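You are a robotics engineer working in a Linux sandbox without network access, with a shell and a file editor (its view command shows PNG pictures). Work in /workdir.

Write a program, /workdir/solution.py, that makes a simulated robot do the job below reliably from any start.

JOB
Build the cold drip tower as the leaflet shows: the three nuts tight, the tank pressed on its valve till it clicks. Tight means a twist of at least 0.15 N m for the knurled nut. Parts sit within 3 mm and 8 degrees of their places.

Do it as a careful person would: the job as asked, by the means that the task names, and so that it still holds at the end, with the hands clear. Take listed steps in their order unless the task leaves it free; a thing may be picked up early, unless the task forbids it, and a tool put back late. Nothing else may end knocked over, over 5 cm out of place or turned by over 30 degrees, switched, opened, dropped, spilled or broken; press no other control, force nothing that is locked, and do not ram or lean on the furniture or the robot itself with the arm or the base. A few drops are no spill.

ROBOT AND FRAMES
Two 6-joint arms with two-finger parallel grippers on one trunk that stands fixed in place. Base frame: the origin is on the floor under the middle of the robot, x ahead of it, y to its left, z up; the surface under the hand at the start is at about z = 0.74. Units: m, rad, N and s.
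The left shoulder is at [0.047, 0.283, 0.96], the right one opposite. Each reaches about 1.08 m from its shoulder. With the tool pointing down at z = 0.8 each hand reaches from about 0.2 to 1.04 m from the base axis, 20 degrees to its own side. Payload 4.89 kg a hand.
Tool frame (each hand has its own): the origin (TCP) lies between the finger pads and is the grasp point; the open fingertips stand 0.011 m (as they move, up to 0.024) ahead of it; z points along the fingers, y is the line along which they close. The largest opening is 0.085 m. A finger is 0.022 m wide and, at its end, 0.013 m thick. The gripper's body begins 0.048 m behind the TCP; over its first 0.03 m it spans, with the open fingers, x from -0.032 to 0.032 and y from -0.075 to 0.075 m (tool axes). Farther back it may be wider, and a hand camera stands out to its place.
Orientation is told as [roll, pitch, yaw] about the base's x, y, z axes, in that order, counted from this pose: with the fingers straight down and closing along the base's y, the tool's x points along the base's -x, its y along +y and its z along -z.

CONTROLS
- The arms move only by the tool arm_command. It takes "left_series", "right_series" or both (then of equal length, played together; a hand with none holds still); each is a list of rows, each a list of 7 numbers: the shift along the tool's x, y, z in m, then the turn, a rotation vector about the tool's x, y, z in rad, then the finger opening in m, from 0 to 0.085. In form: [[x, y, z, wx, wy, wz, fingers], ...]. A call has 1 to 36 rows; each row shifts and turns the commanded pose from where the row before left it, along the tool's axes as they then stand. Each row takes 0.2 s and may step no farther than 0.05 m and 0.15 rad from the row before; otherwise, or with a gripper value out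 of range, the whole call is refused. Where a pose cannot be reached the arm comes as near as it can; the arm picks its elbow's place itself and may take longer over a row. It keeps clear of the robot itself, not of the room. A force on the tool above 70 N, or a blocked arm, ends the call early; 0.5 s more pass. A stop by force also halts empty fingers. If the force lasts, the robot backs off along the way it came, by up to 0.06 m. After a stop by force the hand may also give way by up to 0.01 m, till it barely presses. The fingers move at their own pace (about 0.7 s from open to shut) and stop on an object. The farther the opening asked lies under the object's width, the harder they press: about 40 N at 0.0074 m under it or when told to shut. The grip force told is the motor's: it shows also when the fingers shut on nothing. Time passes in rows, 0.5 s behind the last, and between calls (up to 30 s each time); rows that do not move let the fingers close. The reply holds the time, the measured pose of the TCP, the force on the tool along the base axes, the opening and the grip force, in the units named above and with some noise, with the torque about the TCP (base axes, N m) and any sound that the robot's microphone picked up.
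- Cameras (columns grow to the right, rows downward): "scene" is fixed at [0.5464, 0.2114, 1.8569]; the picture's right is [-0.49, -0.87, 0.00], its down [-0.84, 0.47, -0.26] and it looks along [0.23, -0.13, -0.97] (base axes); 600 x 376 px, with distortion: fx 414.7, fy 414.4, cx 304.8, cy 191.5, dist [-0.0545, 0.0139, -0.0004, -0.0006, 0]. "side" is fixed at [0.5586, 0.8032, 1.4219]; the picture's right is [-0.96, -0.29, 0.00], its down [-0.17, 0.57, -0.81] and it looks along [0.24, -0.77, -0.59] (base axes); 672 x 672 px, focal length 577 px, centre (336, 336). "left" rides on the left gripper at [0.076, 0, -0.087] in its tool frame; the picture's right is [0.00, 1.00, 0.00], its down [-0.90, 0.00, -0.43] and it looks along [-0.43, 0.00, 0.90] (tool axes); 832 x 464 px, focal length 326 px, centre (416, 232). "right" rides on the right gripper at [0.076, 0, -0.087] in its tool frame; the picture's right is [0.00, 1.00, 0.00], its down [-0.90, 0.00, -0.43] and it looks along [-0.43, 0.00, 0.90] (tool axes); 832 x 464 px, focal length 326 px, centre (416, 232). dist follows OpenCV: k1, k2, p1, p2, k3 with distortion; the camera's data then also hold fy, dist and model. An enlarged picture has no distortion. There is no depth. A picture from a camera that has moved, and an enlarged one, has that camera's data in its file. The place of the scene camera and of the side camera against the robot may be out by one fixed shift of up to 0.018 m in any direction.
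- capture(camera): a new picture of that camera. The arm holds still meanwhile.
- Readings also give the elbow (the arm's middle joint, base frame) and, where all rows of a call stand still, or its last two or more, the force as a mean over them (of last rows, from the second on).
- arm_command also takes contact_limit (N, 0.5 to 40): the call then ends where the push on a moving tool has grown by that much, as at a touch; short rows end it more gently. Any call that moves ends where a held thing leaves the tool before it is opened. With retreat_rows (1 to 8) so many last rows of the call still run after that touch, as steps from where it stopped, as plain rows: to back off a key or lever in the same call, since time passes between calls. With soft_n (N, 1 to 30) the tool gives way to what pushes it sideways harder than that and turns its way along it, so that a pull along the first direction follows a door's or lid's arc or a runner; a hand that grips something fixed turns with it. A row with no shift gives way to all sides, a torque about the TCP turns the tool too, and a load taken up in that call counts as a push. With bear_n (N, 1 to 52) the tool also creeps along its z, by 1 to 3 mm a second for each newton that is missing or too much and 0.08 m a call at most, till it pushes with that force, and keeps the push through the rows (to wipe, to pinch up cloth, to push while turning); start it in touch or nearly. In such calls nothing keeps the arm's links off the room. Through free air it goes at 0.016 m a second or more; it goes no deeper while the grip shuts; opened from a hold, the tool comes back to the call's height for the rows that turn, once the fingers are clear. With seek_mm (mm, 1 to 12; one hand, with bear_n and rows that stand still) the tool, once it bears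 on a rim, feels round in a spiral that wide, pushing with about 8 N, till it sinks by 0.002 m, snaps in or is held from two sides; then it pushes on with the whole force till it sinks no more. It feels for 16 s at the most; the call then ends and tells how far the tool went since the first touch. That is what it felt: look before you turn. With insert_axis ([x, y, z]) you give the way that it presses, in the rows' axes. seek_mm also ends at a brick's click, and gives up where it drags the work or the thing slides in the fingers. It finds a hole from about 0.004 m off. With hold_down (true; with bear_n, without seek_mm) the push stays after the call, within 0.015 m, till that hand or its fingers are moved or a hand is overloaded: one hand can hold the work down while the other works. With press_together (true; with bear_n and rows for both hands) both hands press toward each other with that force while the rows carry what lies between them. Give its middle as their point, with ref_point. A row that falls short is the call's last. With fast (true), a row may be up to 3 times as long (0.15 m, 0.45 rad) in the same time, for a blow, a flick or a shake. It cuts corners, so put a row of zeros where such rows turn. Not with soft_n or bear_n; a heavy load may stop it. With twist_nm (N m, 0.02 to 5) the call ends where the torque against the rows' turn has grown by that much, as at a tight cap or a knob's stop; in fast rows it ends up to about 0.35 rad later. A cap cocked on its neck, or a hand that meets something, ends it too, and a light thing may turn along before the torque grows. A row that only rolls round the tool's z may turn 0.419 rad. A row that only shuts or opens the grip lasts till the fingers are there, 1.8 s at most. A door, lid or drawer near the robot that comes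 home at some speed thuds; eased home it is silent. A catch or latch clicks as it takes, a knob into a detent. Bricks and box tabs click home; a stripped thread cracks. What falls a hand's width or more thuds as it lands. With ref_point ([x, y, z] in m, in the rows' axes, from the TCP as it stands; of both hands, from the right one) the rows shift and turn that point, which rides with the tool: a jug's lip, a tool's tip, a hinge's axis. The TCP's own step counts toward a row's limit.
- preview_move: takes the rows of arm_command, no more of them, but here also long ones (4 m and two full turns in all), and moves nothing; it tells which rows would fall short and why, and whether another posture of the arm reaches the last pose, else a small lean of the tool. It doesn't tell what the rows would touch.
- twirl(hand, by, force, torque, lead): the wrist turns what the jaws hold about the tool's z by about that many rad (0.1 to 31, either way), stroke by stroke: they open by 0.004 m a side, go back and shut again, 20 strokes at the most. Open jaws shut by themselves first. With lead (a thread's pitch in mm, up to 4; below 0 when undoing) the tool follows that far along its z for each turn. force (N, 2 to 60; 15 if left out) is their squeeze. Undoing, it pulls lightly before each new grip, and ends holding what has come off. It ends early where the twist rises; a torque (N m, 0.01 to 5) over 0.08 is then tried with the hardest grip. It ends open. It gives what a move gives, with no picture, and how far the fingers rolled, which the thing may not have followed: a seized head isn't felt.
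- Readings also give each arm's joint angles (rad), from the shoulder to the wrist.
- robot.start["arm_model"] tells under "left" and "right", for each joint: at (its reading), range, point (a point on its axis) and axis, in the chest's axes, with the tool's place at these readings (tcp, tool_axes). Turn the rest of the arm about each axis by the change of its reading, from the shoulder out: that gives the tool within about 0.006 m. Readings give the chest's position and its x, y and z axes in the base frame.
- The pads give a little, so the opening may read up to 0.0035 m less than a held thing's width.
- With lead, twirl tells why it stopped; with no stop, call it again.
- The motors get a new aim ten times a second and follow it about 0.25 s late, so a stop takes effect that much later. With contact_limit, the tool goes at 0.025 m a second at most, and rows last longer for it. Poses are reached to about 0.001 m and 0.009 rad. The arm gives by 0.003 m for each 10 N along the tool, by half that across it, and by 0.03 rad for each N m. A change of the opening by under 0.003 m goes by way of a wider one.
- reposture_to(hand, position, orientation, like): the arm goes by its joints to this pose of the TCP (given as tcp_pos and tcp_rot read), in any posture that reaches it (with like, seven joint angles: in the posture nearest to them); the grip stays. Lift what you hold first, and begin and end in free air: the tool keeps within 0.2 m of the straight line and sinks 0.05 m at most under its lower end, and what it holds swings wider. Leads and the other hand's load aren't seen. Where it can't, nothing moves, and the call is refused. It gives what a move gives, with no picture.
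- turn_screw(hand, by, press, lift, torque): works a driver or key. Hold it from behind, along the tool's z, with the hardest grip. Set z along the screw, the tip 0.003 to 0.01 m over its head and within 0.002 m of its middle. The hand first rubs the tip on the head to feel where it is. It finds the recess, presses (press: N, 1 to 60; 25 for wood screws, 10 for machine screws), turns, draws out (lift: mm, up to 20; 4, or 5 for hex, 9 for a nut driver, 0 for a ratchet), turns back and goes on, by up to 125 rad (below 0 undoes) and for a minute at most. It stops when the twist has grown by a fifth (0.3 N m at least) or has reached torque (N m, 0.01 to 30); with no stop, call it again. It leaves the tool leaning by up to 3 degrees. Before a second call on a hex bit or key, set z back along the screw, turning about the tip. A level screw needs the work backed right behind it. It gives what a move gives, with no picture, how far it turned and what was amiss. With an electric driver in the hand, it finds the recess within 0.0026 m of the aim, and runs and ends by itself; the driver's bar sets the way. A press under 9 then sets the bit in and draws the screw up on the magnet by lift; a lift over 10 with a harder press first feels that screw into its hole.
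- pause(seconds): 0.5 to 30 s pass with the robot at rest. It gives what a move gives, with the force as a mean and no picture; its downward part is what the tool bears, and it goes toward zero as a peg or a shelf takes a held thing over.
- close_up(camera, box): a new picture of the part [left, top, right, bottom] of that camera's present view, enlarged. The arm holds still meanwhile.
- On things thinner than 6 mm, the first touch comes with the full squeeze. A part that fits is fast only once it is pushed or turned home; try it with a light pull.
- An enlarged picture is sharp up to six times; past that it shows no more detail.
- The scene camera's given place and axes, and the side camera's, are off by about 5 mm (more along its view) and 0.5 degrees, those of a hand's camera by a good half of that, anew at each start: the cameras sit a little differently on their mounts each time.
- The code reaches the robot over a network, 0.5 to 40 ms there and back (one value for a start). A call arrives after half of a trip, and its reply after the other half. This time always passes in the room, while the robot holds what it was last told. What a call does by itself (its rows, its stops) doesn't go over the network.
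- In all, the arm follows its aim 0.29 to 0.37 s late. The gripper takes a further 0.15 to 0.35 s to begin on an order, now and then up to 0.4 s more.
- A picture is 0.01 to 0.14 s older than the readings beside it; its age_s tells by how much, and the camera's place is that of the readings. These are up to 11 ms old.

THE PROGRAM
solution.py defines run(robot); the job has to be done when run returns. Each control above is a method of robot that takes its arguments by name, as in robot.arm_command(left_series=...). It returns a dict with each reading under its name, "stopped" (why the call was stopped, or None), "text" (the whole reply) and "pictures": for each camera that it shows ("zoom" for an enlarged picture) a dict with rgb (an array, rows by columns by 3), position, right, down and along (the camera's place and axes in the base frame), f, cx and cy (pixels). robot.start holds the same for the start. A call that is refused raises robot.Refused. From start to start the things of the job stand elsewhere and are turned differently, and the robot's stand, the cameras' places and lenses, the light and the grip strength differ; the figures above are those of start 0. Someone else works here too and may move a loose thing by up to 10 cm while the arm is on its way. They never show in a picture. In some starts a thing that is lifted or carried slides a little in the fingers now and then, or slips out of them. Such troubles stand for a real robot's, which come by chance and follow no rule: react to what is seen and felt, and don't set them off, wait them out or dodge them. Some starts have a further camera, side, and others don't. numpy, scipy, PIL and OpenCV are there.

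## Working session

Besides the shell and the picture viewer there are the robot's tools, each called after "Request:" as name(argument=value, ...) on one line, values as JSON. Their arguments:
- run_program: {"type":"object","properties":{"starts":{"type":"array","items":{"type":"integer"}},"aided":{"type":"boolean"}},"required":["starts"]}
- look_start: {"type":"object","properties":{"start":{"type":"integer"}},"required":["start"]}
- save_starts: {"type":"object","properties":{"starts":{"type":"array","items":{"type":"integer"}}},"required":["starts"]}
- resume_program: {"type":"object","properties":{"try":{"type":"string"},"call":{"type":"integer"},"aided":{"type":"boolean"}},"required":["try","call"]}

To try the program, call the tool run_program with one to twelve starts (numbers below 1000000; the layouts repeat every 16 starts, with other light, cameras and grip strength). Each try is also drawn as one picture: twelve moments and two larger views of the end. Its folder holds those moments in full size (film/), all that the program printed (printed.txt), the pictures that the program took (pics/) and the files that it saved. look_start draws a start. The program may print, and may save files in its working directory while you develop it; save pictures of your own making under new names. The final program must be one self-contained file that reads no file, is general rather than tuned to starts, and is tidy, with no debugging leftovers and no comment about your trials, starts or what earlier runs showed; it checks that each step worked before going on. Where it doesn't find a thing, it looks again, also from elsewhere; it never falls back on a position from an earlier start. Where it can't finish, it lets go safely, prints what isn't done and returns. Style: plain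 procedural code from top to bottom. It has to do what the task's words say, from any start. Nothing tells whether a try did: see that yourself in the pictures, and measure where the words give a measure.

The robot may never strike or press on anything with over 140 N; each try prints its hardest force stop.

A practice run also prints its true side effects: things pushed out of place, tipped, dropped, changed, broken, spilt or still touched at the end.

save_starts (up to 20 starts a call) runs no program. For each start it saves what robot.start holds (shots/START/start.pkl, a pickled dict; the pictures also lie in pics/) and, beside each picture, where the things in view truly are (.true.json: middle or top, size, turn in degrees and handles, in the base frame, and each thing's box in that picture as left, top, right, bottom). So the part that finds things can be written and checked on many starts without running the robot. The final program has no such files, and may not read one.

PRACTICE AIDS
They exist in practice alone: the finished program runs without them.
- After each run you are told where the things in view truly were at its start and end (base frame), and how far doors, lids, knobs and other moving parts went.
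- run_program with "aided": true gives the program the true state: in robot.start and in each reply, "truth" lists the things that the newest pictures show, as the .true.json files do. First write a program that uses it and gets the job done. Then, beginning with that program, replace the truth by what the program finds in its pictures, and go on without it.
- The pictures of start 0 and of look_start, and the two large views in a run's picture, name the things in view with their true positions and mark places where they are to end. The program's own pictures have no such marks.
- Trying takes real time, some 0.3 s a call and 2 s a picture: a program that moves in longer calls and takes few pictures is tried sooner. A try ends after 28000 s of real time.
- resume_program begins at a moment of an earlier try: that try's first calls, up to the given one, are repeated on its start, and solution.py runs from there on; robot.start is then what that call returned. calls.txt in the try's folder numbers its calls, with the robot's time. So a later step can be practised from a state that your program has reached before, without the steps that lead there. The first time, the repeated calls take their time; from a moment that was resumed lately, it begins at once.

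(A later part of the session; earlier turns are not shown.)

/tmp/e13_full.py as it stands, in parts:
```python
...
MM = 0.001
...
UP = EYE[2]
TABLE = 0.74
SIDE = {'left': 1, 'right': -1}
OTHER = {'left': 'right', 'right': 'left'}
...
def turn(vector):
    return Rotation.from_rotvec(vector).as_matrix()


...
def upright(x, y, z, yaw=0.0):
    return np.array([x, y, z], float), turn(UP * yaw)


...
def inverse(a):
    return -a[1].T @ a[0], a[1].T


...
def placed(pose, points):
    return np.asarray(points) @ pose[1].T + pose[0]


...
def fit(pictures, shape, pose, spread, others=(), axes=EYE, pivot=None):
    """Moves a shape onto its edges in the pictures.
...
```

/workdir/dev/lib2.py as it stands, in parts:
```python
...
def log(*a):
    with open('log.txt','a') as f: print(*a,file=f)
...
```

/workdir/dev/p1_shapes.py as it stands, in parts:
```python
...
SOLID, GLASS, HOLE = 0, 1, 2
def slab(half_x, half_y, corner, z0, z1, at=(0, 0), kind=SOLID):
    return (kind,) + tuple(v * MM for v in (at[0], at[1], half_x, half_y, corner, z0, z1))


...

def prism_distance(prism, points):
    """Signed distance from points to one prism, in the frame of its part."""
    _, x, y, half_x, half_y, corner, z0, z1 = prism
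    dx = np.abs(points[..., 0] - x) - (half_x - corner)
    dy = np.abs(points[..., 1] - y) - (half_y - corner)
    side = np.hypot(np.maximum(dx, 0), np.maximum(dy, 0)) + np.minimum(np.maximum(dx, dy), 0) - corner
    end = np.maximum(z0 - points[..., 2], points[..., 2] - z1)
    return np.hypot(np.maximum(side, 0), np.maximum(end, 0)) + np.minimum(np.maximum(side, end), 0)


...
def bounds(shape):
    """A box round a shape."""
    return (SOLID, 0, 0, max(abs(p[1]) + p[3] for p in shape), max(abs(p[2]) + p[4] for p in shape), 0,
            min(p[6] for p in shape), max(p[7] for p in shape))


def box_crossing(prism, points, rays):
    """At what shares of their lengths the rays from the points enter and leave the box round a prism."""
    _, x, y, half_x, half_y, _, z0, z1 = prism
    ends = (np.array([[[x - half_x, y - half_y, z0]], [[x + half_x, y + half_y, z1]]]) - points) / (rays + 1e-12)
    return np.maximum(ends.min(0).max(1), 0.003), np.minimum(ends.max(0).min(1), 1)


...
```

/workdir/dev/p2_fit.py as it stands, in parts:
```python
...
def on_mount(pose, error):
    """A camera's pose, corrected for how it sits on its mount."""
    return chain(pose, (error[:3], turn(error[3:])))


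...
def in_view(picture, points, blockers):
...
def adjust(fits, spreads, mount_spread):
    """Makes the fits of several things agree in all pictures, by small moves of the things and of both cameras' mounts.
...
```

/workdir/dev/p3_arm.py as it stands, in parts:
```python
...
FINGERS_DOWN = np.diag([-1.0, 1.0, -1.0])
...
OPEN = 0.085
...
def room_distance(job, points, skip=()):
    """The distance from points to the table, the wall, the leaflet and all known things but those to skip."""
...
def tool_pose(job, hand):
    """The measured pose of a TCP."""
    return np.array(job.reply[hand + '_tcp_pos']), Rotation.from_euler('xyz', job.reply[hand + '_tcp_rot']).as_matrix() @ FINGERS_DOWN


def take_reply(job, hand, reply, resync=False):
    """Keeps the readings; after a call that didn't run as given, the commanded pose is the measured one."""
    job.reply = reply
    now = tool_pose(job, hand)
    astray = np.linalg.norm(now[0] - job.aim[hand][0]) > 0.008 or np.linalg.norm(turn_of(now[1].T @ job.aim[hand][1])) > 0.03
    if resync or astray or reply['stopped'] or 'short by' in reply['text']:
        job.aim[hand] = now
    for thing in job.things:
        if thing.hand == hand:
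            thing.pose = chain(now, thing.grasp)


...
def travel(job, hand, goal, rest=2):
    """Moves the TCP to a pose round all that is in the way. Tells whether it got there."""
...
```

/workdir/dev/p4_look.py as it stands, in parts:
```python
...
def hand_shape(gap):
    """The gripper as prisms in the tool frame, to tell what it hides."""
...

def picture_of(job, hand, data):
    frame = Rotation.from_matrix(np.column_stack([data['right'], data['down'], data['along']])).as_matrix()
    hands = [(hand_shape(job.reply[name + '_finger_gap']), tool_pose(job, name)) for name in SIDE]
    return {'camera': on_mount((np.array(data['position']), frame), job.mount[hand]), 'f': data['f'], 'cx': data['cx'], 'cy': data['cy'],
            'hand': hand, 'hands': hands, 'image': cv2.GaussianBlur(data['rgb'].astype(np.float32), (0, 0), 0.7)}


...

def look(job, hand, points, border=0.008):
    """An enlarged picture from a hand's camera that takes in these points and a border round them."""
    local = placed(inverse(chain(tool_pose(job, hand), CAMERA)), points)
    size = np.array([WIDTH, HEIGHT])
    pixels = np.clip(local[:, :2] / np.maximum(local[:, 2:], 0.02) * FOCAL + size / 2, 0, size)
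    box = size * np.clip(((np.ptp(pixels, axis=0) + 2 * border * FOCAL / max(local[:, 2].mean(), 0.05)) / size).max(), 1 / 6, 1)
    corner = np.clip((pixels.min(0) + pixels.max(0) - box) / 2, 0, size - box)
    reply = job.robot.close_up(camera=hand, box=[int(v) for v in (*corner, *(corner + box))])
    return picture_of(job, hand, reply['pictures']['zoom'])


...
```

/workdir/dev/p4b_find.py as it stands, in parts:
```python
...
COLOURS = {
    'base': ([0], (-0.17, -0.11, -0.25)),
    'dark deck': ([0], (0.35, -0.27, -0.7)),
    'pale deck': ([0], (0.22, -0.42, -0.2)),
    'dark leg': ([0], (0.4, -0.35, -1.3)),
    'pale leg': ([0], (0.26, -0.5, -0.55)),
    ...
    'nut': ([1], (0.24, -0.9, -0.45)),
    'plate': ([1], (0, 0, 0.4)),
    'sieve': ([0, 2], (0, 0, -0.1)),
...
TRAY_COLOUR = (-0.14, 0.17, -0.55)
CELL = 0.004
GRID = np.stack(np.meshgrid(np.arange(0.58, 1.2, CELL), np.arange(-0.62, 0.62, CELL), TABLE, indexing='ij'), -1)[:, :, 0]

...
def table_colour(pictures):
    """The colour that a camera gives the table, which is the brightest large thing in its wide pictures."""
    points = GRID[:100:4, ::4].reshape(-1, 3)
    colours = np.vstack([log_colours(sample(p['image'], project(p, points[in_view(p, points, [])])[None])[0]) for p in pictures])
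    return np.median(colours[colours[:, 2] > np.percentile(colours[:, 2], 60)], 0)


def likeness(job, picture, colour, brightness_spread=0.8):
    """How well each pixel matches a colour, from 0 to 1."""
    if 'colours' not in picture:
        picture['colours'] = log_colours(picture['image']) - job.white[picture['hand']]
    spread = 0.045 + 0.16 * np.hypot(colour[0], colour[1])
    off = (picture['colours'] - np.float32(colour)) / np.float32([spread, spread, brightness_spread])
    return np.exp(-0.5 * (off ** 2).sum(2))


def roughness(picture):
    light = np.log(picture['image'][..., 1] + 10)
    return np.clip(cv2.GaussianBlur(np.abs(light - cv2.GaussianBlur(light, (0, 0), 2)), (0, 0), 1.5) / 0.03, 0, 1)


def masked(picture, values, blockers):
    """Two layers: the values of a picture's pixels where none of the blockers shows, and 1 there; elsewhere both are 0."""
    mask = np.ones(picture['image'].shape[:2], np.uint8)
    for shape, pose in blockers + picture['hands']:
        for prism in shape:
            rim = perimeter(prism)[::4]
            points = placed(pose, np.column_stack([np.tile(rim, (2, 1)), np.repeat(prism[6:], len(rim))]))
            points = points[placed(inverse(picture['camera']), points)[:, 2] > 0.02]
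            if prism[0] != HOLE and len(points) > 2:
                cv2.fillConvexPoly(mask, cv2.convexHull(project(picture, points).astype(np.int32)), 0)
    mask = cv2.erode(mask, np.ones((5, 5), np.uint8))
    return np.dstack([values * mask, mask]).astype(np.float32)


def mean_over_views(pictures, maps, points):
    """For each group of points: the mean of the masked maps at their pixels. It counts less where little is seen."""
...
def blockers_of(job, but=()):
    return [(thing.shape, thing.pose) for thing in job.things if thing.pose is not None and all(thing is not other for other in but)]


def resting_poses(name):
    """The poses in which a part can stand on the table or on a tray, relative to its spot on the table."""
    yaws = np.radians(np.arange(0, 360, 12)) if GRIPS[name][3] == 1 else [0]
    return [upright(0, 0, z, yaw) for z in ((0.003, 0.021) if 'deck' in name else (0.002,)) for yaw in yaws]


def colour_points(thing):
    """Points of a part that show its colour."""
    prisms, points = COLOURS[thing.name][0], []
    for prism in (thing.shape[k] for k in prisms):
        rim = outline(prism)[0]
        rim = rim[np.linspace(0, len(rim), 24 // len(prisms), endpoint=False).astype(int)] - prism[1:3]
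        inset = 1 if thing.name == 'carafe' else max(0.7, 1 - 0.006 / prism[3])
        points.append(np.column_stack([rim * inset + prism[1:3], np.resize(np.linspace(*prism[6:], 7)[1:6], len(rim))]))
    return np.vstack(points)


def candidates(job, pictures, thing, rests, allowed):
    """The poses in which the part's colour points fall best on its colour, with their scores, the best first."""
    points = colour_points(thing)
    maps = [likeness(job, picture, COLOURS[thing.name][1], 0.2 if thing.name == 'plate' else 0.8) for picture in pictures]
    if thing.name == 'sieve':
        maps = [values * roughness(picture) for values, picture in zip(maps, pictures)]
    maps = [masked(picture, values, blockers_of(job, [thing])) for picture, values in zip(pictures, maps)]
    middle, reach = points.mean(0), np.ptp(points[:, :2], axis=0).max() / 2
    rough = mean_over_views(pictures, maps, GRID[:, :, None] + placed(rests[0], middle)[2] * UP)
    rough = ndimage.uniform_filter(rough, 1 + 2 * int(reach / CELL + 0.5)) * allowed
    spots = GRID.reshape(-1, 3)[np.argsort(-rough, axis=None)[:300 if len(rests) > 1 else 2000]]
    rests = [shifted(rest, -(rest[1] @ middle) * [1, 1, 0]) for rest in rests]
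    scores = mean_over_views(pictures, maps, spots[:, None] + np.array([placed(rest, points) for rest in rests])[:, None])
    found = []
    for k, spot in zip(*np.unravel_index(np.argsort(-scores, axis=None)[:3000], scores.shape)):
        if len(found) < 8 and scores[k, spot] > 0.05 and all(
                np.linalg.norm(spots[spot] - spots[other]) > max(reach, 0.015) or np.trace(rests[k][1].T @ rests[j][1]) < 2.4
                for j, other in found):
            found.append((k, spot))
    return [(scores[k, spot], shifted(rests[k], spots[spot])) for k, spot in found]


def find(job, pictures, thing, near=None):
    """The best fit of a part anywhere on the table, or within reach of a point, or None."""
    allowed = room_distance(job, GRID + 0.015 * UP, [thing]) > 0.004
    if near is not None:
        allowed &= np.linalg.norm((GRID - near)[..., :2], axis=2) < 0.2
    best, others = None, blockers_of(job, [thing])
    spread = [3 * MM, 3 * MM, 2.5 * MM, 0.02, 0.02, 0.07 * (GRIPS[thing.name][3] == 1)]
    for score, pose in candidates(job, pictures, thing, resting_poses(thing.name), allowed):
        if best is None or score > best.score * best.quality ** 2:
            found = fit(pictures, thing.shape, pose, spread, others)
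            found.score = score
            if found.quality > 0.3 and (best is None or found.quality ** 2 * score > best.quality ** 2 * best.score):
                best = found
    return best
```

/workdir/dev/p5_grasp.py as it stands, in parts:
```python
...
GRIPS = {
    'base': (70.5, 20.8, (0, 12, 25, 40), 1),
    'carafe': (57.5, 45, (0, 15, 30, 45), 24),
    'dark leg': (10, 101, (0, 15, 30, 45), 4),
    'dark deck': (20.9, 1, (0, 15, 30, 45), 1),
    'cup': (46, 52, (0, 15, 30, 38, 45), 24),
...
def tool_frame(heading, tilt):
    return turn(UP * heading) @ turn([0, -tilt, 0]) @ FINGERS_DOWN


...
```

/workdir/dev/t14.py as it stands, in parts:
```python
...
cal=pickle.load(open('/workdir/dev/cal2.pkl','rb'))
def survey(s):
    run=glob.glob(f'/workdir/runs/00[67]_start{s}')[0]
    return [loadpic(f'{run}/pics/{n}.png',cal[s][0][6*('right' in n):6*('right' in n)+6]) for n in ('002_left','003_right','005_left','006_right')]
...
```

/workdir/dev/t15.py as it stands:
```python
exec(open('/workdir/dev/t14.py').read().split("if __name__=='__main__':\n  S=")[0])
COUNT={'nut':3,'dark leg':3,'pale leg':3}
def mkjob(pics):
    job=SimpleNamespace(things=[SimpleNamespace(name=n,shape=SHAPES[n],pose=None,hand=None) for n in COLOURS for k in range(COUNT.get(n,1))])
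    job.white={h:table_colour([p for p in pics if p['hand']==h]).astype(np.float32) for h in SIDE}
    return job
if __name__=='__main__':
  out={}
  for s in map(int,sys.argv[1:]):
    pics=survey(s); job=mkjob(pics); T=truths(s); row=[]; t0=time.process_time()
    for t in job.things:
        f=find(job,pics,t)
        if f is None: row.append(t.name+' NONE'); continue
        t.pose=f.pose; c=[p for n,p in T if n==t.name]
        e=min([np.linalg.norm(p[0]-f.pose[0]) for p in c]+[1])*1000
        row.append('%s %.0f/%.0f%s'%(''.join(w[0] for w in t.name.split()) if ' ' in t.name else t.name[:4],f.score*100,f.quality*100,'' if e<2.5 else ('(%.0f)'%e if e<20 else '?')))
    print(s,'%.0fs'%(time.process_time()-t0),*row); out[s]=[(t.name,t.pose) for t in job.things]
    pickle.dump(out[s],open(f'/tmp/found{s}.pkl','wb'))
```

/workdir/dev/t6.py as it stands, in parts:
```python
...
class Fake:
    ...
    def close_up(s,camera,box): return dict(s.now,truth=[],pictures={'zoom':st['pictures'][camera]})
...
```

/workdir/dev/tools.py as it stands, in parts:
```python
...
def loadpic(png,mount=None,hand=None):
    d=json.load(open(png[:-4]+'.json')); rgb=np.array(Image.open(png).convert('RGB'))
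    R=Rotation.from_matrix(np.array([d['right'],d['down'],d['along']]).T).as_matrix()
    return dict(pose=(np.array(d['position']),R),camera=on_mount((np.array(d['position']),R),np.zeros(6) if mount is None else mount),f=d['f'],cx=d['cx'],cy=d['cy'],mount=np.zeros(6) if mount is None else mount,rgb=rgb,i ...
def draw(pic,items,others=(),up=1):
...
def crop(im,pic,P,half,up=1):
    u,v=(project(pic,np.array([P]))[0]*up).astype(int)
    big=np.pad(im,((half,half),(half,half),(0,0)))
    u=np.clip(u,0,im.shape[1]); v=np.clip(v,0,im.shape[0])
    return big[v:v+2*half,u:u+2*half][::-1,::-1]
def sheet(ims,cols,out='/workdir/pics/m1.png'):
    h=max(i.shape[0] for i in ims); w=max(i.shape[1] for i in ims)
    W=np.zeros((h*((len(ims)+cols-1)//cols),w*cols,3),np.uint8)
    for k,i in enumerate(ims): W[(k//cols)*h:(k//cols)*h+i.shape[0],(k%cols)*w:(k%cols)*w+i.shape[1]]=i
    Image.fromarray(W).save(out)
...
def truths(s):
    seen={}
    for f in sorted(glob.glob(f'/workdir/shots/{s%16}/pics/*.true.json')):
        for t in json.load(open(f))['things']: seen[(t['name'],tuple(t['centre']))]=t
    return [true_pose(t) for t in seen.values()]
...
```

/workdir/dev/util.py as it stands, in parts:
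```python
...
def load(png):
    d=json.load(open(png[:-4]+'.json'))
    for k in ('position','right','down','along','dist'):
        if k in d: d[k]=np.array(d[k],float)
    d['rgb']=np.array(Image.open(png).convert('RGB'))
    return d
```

```bash
cd /workdir; python3 - <<'E'
s=open('dev/p4_look.py').read()
a=s.index('def picture_of'); b=s.index('def look(')
s=s[:a]+'''def picture_of(job, hand, reply):
    """The picture in a reply, with the pose of its camera and of both grippers."""
    take_reply(job, hand, reply)
    data = reply['pictures'].get('zoom') or reply['pictures'][hand]
    frame = Rotation.from_matrix(np.column_stack([data['right'], data['down'], data['along']])).as_matrix()
    return {'camera': on_mount((np.array(data['position']), frame), job.mount[hand]), 'f': data['f'], 'cx': data['cx'], 'cy': data['cy'],
            'hand': hand, 'tool': tool_pose(job, hand), 'image': cv2.GaussianBlur(data['rgb'].astype(np.float32), (0, 0), 0.7),
            'hands': [(hand_shape(reply[name + '_finger_gap']), tool_pose(job, name)) for name in SIDE]}


def capture(job, hand):
    return picture_of(job, hand, job.robot.capture(camera=hand))


'''+s[b:]
s=s.replace("""    reply = job.robot.close_up(camera=hand, box=[int(v) for v in (*corner, *(corner + box))])
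    return picture_of(job, hand, reply['pictures']['zoom'])""","""    return picture_of(job, hand, job.robot.close_up(camera=hand, box=[int(v) for v in (*corner, *(corner + box))]))""")
open('dev/p4_look.py','w').write(s)

s=open('dev/p3_arm.py').read()
s=s.replace("""    if resync or astray or reply['stopped'] or 'short by' in reply['text']:""","""    if resync or astray or reply.get('stopped') or 'short by' in reply['text']:""")
open('dev/p3_arm.py','w').write(s)

s=open('dev/p4b_find.py').read()
s=s.replace("GRID = np.stack(np.meshgrid(np.arange(0.58, 1.2, CELL), np.arange(-0.62, 0.62, CELL)","GRID = np.stack(np.meshgrid(np.arange(0.592, 1.2, CELL), np.arange(-0.58, 0.58, CELL)")
s=s.replace("'plate': ([1], (0, 0, 0.4))","'plate': ([1], (0, 0, 0.2))")
s=s.replace('''def likeness(job, picture, colour, brightness_spread=0.8):''','''def likeness(job, picture, colour):''').replace("[spread, spread, brightness_spread]","[spread, spread, 0.8]")
s=s.replace('''def masked(''','''def brilliance(picture):
    """How much brighter each pixel is than its surroundings, from 0 to 1."""
    light = np.log(picture['image'][..., 1] + 10)
    return np.clip((light - cv2.blur(light, (41, 41))) / 0.1, 0, 1)


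def masked(''')
s=s.replace('''    maps = [likeness(job, picture, COLOURS[thing.name][1], 0.2 if thing.name == 'plate' else 0.8) for picture in pictures]
    if thing.name == 'sieve':
        maps = [values * roughness(picture) for values, picture in zip(maps, pictures)]
''','''    texture = {'sieve': roughness, 'plate': brilliance}.get(thing.name, lambda picture: 1)
    maps = [likeness(job, picture, COLOURS[thing.name][1]) * texture(picture) for picture in pictures]
''')
a=s.index('def find(')
s=s[:a]+'''def refit(job, pictures, thing, pose, shift, lean, spin):
    """Fits a part that is about at this pose. A round part keeps its turn."""
    spread = [shift, shift, shift, lean, lean, spin * (thing.name in ANGULAR)]
    return fit(pictures, thing.shape, pose, spread, blockers_of(job, [thing]), pose[1], pose[0] + pose[1] @ middle_of(thing))


def convincing(thing, found):
    return found is not None and found.quality > (0.5 if thing.name == 'tank' else 0.68)


def find(job, pictures, thing, near=None):
    """The best fit of a part anywhere on the table, or within reach of a point, or None."""
    allowed = (room_distance(job, GRID + 0.015 * UP, [thing]) > 0.004) & ((GRID[..., 0] < 1.015) | (GRID[..., 1] < 0.04))
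    if near is not None:
        allowed &= np.linalg.norm((GRID - near)[..., :2], axis=2) < 0.2
    best, worth = None, 0
    for score, pose in candidates(job, pictures, thing, resting_poses(thing.name), allowed):
        if score > worth:
            found = refit(job, pictures, thing, pose, 3 * MM, 0.02, 0.07)
            if found.quality ** 2 * score > worth:
                best, worth = found, found.quality ** 2 * score
    if best is not None:
        again = refit(job, pictures, thing, best.pose, 2 * MM, 0.03, 0.02)
        best = again if again.quality > best.quality - 0.02 else best
    return best

'''
s=s.replace("if GRIPS[name][3] == 1 else [0]","if name in ANGULAR[:3] else [0]")
open('dev/p4b_find.py','w').write(s)

s=open('dev/p1_shapes.py').read()
s=s.replace('''

def prism_distance(''','''ANGULAR = ('base', 'dark deck', 'pale deck', 'dark leg')


def prism_distance(''',1)
s=s.replace('''def box_crossing(''','''def middle_of(thing):
    return UP * bounds(thing.shape)[7] / 2


def box_crossing(''')
open('dev/p1_shapes.py','w').write(s)
s=open('dev/t15.py').read()
s=s.replace("'%s %.0f/%.0f%s'","'%s %.0f%s'").replace("f.score*100,","").replace("''if e<2.5","''if e<3.5").replace("'' if e<2.5","'' if e<3.5")
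open('dev/t15.py','w').write(s)
E
(python3 dev/t15.py 0 1 2 3 4 5 6 7 > /tmp/o1 2>&1 &  python3 dev/t15.py 8 9 10 11 12 13 14 15 > /tmp/o2 2>&1; wait); cat /tmp/o1 /tmp/o2
```

```text
0 30s base 96 dd 96 pd 98 dl 89 dl 93 dl 94 pl 97 pl 98 pl 96 cup 86 cara 88 tank 71? lid 95(5) valv 91 nut 88? nut 90 nut 97? plat 95 siev 97
1 28s base 95 dd 98 pd 95 dl 92 dl 91 dl 88 pl 98 pl 98 pl 96 cup 60 cara 86(4) tank 70? lid 98 valv 88 nut 100? nut 88(5) nut 91? plat 95 siev 98
2 27s base 95 dd 96 pd 97 dl 95 dl 90(4) dl 90 pl 99 pl 97 pl 97 cup 86(4) cara 93 tank 72? lid 99 valv 95 nut 89? nut 86 nut 100? plat 96 siev 93
3 27s base 95 dd 97 pd 97 dl 92 dl 89 dl 88 pl 97 pl 99 pl 97 cup 83(4) cara 94 tank 80? lid 89 valv 93 nut 90? nut 91? nut 86 plat 95 siev 95
4 22s base 95 dd 97 pd 97 dl 94 dl 92 dl 92 pl 98 pl 97 pl 96 cup 81 cara 86 tank 61? lid 93 valv 95 nut 86 nut 91? nut 92? plat 94 siev 42?
5 19s base 93 dd 96(4) pd 98 dl 93 dl 88 dl 92 pl 97 pl 95 pl 93 cup 85 cara 95 tank 69? lid 99 valv 95 nut 86 nut 85? nut 97? plat 94 siev 95
6 21s base 92 dd 97 pd 96 dl 92 dl 91 dl 92 pl 97 pl 97 pl 97 cup 89 cara 95 tank 66? lid 98 valv 95 nut 87 nut 87? nut 85? plat 92 siev 99
7 24s base 93 dd 90 pd 95 dl 95 dl 94 dl 93 pl 98 pl 95 pl 96 cup 87 cara 96 tank 67? lid 99 valv 100(4) nut 86 nut 94? nut 94? plat 96 siev 96
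8 35s base 96 dd 90 pd 94 dl 96 dl 93 dl 92 pl 97 pl 96 pl 96 cup 87 cara 85(4) tank 66? lid 99 valv 94 nut 99? nut 90 nut 88? plat 30? siev 96
9 25s base 96 dd 97 pd 98 dl 91 dl 92 dl 92 pl 96 pl 97 pl 98 cup 88 cara 88 tank 65? lid 94 valv 84 nut 92? nut 89 nut 90? plat 22? siev 95
10 31s base 94 dd 97 pd 98(7) dl 90 dl 93 dl 90 pl 97 pl 98 pl 96 cup 84 cara 89 tank 69? lid 100(4) valv 84 nut 91 nut 83? nut 95? plat 97 siev 96
11 29s base 93 dd 89 pd 93 dl 94 dl 93 dl 93 pl 96 pl 97 pl 94 cup 84 cara 94 tank 63? lid 100 valv 86 nut 87? nut 91(5) nut 93? plat 26? siev 98
12 22s base 90 dd 94 pd 99 dl 90 dl 86 dl 90 pl 98 pl 98 pl 95 cup 88 cara 84 tank 65? lid 95 valv 85 nut 79? nut 81? nut 76? plat 94 siev 92(6)
13 20s base 95 dd 95 pd 98 dl 94 dl 91 dl 92 pl 99 pl 99 pl 97 cup 88 cara 93 tank 69? lid 94 valv 90 nut 89 nut 90? nut 86? plat 27? siev 61?
14 24s base 94 dd 96 pd 98 dl 92 dl 88 dl 91 pl 98 pl 97 pl 99 cup 84 cara 89 tank 73? lid 98 valv 87 nut 89 nut 81? nut 94? plat 24? siev 95
15 28s base 97 dd 97 pd 97 dl 94 dl 89 dl 91 pl 97 pl 99 pl 96 cup 77 cara 88 tank 69? lid 100 valv 96 nut 90 nut 83? nut 86? plat 97 siev 49?
```

```bash
cd /workdir; cat > /tmp/a.py <<'E'
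exec(open('/workdir/dev/t15.py').read().split("if __name__=='__main__':\n  out={}\n  for s in map")[0])
ims=[]
for s,n in ((8,'plate'),(9,'plate'),(13,'plate'),(14,'plate'),(4,'sieve'),(13,'sieve')):
    p=[t[1] for t in truths(s) if t[0]==n][0]; pics=survey(s); job=mkjob(pics)
    for t,(k,q) in zip(job.things,pickle.load(open(f'/tmp/found{s}.pkl','rb'))): t.pose=q if k not in ('plate','sieve') else None
    t=[t for t in job.things if t.name==n][0]
    allowed = (room_distance(job, GRID + 0.015 * UP, [t]) > 0.004) & ((GRID[..., 0] < 1.015) | (GRID[..., 1] < 0.04))
    print(s,n,(p[0]*1000).round(),[(round(float(a),2),*(b[0][:2]*1000).round().astype(int).tolist()) for a,b in candidates(job,pics,t,resting_poses(n),allowed)])
    c=0
    for pic in pics:
        if in_view(pic,np.array([p[0]+UP*0.01]),pic['hands'])[0] and c<1:
            g=lambda m:np.dstack([m*255]*3).astype(np.uint8)
            ims+=[cv2.resize(crop(im,pic,p[0]+UP*0.01,60),(170,170)) for im in (draw(pic,[]),g(likeness(job,pic,COLOURS[n][1])),g((brilliance if n=='plate' else roughness)(pic)))]; c+=1
sheet(ims,6)
E
python3 /tmp/a.py
```

```text
8 plate [676. 207. 740.] [(0.83, 992, -220), (0.83, 1020, -228), (0.83, 1000, -252), (0.82, 956, -316), (0.82, 852, -320), (0.82, 944, -8), (0.81, 908, 56), (0.81, 984, -200)]
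9 plate [823. 134. 740.] [(0.83, 620, -160), (0.82, 620, -184), (0.81, 1020, -376), (0.79, 620, -140), (0.79, 620, -204), (0.79, 1012, -356), (0.79, 1028, -404), (0.78, 988, -284)]
13 plate [863.  95. 740.] [(0.81, 620, 192), (0.8, 1024, -380), (0.8, 620, 212), (0.8, 620, 168), (0.79, 620, -144), (0.78, 620, -164), (0.78, 1008, -352), (0.78, 620, -184)]
14 plate [672. 106. 740.] [(0.83, 780, 136), (0.81, 620, -160), (0.8, 808, 136), (0.79, 620, -180), (0.79, 1024, -384), (0.77, 620, -140), (0.76, 1012, -360), (0.76, 984, -300)]
4 sieve [ 676. -302.  745.] [(0.61, 920, 168), (0.6, 924, 196), (0.58, 1104, -148), (0.57, 1068, -260), (0.56, 932, 180), (0.56, 1104, -84), (0.53, 940, 196), (0.53, 1084, -204)]
13 sieve [ 661. -449.  740.] [(0.66, 856, 112), (0.62, 872, 112), (0.6, 1012, 284), (0.59, 848, 88), (0.58, 864, 76), (0.57, 1008, 496), (0.55, 1004, 308), (0.54, 1012, 412)]
```

View /workdir/pics/m1.png

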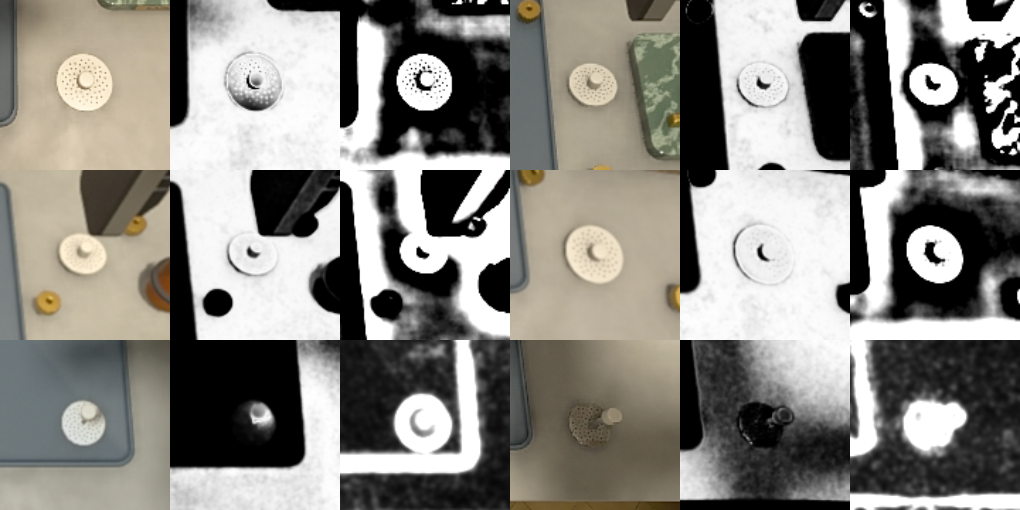

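```bash
cd /workdir; python3 - <<'E'
s=open('dev/p4b_find.py').read()
a=s.index('def brilliance'); b=s.index('def masked(')
s=s[:a]+s[b:]
s=s.replace('''    texture = {'sieve': roughness, 'plate': brilliance}.get(thing.name, lambda picture: 1)
    maps = [likeness(job, picture, COLOURS[thing.name][1]) * texture(picture) for picture in pictures]
''','''    maps = [likeness(job, picture, COLOURS[thing.name][1]) for picture in pictures]
    if thing.name in ('plate', 'sieve'):
        maps = [values ** 0.125 * roughness(picture) for values, picture in zip(maps, pictures)]
''')
s=s.replace("inset = 1 if thing.name == 'carafe' else","inset = 1 if thing.name in ('carafe', 'plate') else")
open('dev/p4b_find.py','w').write(s)
E
python3 /tmp/a.py 2>&1 | head -3; sed -i 's/(brilliance if n==.plate. else roughness)/roughness/; s/,(13,.sieve.))/,(13,"sieve"),(15,"sieve"),(11,"plate"),(12,"plate"),(12,"sieve"))/' /tmp/a.py; python3 /tmp/a.py
```

```text
8 plate [676. 207. 740.] [(0.87, 676, 208), (0.65, 768, 12), (0.63, 744, -4), (0.58, 944, -276), (0.57, 748, 520), (0.57, 680, 240), (0.57, 712, 520), (0.55, 980, -244)]
Traceback (most recent call last):
  File "/tmp/a.py", line 13, in <module>
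8 plate [676. 207. 740.] [(0.87, 676, 208), (0.65, 768, 12), (0.63, 744, -4), (0.58, 944, -276), (0.57, 748, 520), (0.57, 680, 240), (0.57, 712, 520), (0.55, 980, -244)]
9 plate [823. 134. 740.] [(0.88, 824, 136), (0.74, 820, 104), (0.64, 864, -112), (0.6, 804, 152), (0.59, 844, 152), (0.57, 844, 116), (0.56, 864, -80), (0.55, 1012, 300)]
13 plate [863.  95. 740.] [(0.9, 864, 100), (0.7, 988, 412), (0.66, 988, 384), (0.66, 988, 344), (0.64, 1012, 316), (0.64, 988, 308), (0.61, 1012, 288), (0.61, 988, 280)]
14 plate [672. 106. 740.] [(0.85, 672, 104), (0.56, 1172, -24), (0.54, 944, 408), (0.53, 740, 420), (0.53, 1172, 12), (0.53, 704, 424), (0.53, 672, 136), (0.52, 660, 408)]
4 sieve [ 676. -302.  745.] [(0.74, 928, 192), (0.73, 920, 172), (0.68, 676, -308), (0.64, 1104, -148), (0.64, 772, 464), (0.63, 728, 468), (0.62, 936, 176), (0.6, 756, 464)]
13 sieve [ 661. -449.  740.] [(0.82, 856, 112), (0.79, 1012, 412), (0.78, 1012, 284), (0.77, 872, 112), (0.71, 1012, 236), (0.71, 1008, 256), (0.7, 772, 420), (0.7, 1008, 496)]
15 sieve [ 706. -451.  740.] [(0.78, 664, -28), (0.73, 652, -12), (0.66, 720, 424), (0.65, 660, 4), (0.64, 648, -28), (0.64, 640, 0), (0.63, 676, 420), (0.62, 708, -444)]
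11 plate [757. 236. 740.] [(0.83, 760, 236), (0.56, 944, -276), (0.56, 708, 524), (0.55, 740, 524), (0.54, 736, 244), (0.52, 768, 520), (0.51, 1076, -496), (0.49, 980, -240)]
12 plate [680. 201. 745.] [(0.73, 680, 200), (0.58, 648, 192), (0.54, 716, 424), (0.54, 944, -152), (0.53, 944, -380), (0.51, 700, 184), (0.5, 904, -556), (0.5, 656, 416)]
12 sieve [ 897. -516.  740.] [(0.77, 676, 212), (0.72, 680, 184), (0.68, 896, -508), (0.68, 700, 428), (0.67, 692, 212), (0.66, 684, 0), (0.66, 904, -524), (0.65, 716, 424)]
```

```bash
cd /workdir; cat > dev/p6_survey.py <<'E'
# ---------------------------------------------------------------- surveying the table

# where each hand takes its wide pictures: x, y, heading, tilt
STATIONS = {'left': [(0.68, 0.36, 0, 0), (0.74, 0.36, -1.2, 0), (0.74, 0.16, 0, 0), (0.86, 0.12, 0, 0.3)],
            'right': [(0.74, -0.16, 0, 0), (0.92, -0.32, 0, 0.3), (0.74, -0.36, 1.2, 0), (0.68, -0.36, 0, 0)]}
PADS = [slab(0.01, 2.68, 0.005, -26.2, 8.2, (10.8, 47.53 * side), GLASS) for side in (1, -1)]
MOUNT_SPREAD = np.array([3, 3, 4, 5, 5, 5]) * MM


def stand_back(job, hand):
    """Takes an empty hand out of the way."""
    goal = np.array([0.52, 0.36 * SIDE[hand], 1.05]), FINGERS_DOWN
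    if np.linalg.norm(job.aim[hand][0] - goal[0]) > 0.01:
        travel(job, hand, goal, rest=0)


def take_round(job, ahead=0.0):
    """Wide pictures of the whole table, from both hands."""
    pictures = []
    for hand in SIDE:
        stand_back(job, OTHER[hand])
        job.gap[hand] = OPEN
        for x, y, heading, tilt in STATIONS[hand]:
            if travel(job, hand, (np.array([x + ahead, y, 1.08 - abs(ahead)]), tool_frame(heading, tilt))):
                pictures.append(capture(job, hand))
    return pictures


def calibrate(job, pictures, fits=()):
    """Finds how the cameras sit on their mounts, from the open finger pads in the pictures and from the fits of parts."""
    pads = []
    for hand in SIDE:
        found = []
        for picture in pictures:
            if picture['hand'] == hand:
                eye, axes = picture['camera']
                found.append(fit([dict(picture, hands=[])], PADS, picture['tool'], MOUNT_SPREAD, axes=axes, pivot=eye))
                found[-1].pose = picture['tool']
        pads += [one for one in found if one.quality > max(other.quality for other in found) - 0.07]
    errors = adjust(pads + list(fits), [np.zeros(6)] * len(pads) + [[0.01, 0.01, 0.01, 0.03, 0.03, 0.03]] * len(fits), MOUNT_SPREAD)
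    for hand in SIDE:
        job.mount[hand] = job.mount[hand] + errors[hand]
    for picture in pictures:
        picture['camera'] = on_mount(picture['camera'], errors[picture['hand']])


def named(job, name):
    return [thing for thing in job.things if thing.name == name]


def survey(job):
    """Finds all parts, and where the table and the trays are bare."""
    pictures = take_round(job)
    calibrate(job, pictures)
    job.white = {hand: table_colour([picture for picture in pictures if picture['hand'] == hand]) for hand in SIDE}
    fits = []
    for thing in job.things:
        fits.append(find(job, pictures, thing))
        thing.pose = fits[-1].pose if convincing(thing, fits[-1]) else None
    calibrate(job, pictures, [found for thing, found in zip(job.things, fits) if thing.pose is not None])
    for thing, found in zip(job.things, fits):
        thing.pose = thing.pose and found.pose
    for ahead in (-0.05, 0.05):
        missing = [thing for thing in job.things if thing.pose is None]
        pictures += take_round(job, ahead) if missing else []
        for thing in missing:
            found = find(job, pictures, thing)
            thing.pose = found.pose if convincing(thing, found) else None
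    for thing in job.things:
        if thing.pose is None:
            raise RuntimeError(f'the {thing.name} is nowhere to be seen')
    for legs in named(job, 'dark leg'), named(job, 'pale leg'):
        legs.sort(key=lambda leg: leg.pose[0][1])
        row = legs[-1].pose[0] - legs[0].pose[0]
        for leg in legs:
            leg.pose = upright(*leg.pose[0], np.arctan2(row[1], row[0]))
    map_ground(job, pictures)


def map_ground(job, pictures):
    """For each cell of the grid: how far the bare table reaches round it, and how far the flat floor of a tray."""
    def seen(maps):
        maps = [masked(picture, values, blockers_of(job)) for picture, values in zip(pictures, maps)]
        return mean_over_views(pictures, maps, GRID[:, :, None] + 0.003 * UP)

    table = seen([likeness(job, picture, (0, 0, -0.2)) ** 0.3 for picture in pictures]) > 0.45
    tray = (seen([likeness(job, picture, TRAY_COLOUR) ** 0.5 * (1 - roughness(picture)) for picture in pictures]) > 0.3) & ~table
    for thing in job.things:
        if thing.pose[0][2] < TABLE + 2.5 * MM:
            local = placed(inverse(thing.pose), GRID)
            table |= np.min([prism_distance(prism[:6] + (-1, 1), local) for prism in thing.shape], 0) < 0.012
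    table &= GRID[..., 0] < 1.0
    job.table_room, job.tray_room = (CELL * ndimage.distance_transform_edt(np.pad(ndimage.median_filter(bare, 3), 1))[1:-1, 1:-1]
                                     for bare in (table, tray))


E
cat > /tmp/a.py <<'E'
exec(open('/workdir/dev/t15.py').read().split("if __name__=='__main__':\n  out={}\n  for s in map")[0])
exec(open('/workdir/dev/p6_survey.py').read())
ims=[]
for s in (0,1,7,10,12,14):
    pics=survey_(s) if 0 else [loadpic(f"{glob.glob(f'/workdir/runs/00[67]_start{s}')[0]}/pics/{n}.png",cal[s][0][6*('right' in n):6*('right' in n)+6]) for n in ('002_left','003_right','005_left','006_right')]
    job=mkjob(pics)
    for t,(k,q) in zip(job.things,pickle.load(open(f'/tmp/found{s}.pkl','rb'))): t.pose=q
    map_ground(job,pics)
    im=np.dstack([np.clip(job.table_room/0.05,0,1)*200+55*(job.table_room>0),(room_distance(job,GRID+0.012*UP)<0.0075)*255,np.clip(job.tray_room/0.05,0,1)*200+55*(job.tray_room>0)]).astype(np.uint8)[::-1,::-1]
    ims.append(np.pad(cv2.resize(im,None,fx=1.6,fy=1.6,interpolation=cv2.INTER_NEAREST),((2,2),(2,2),(0,0)),constant_values=255))
sheet(ims,2)
E
python3 /tmp/a.py
```

```text
(no output)
```

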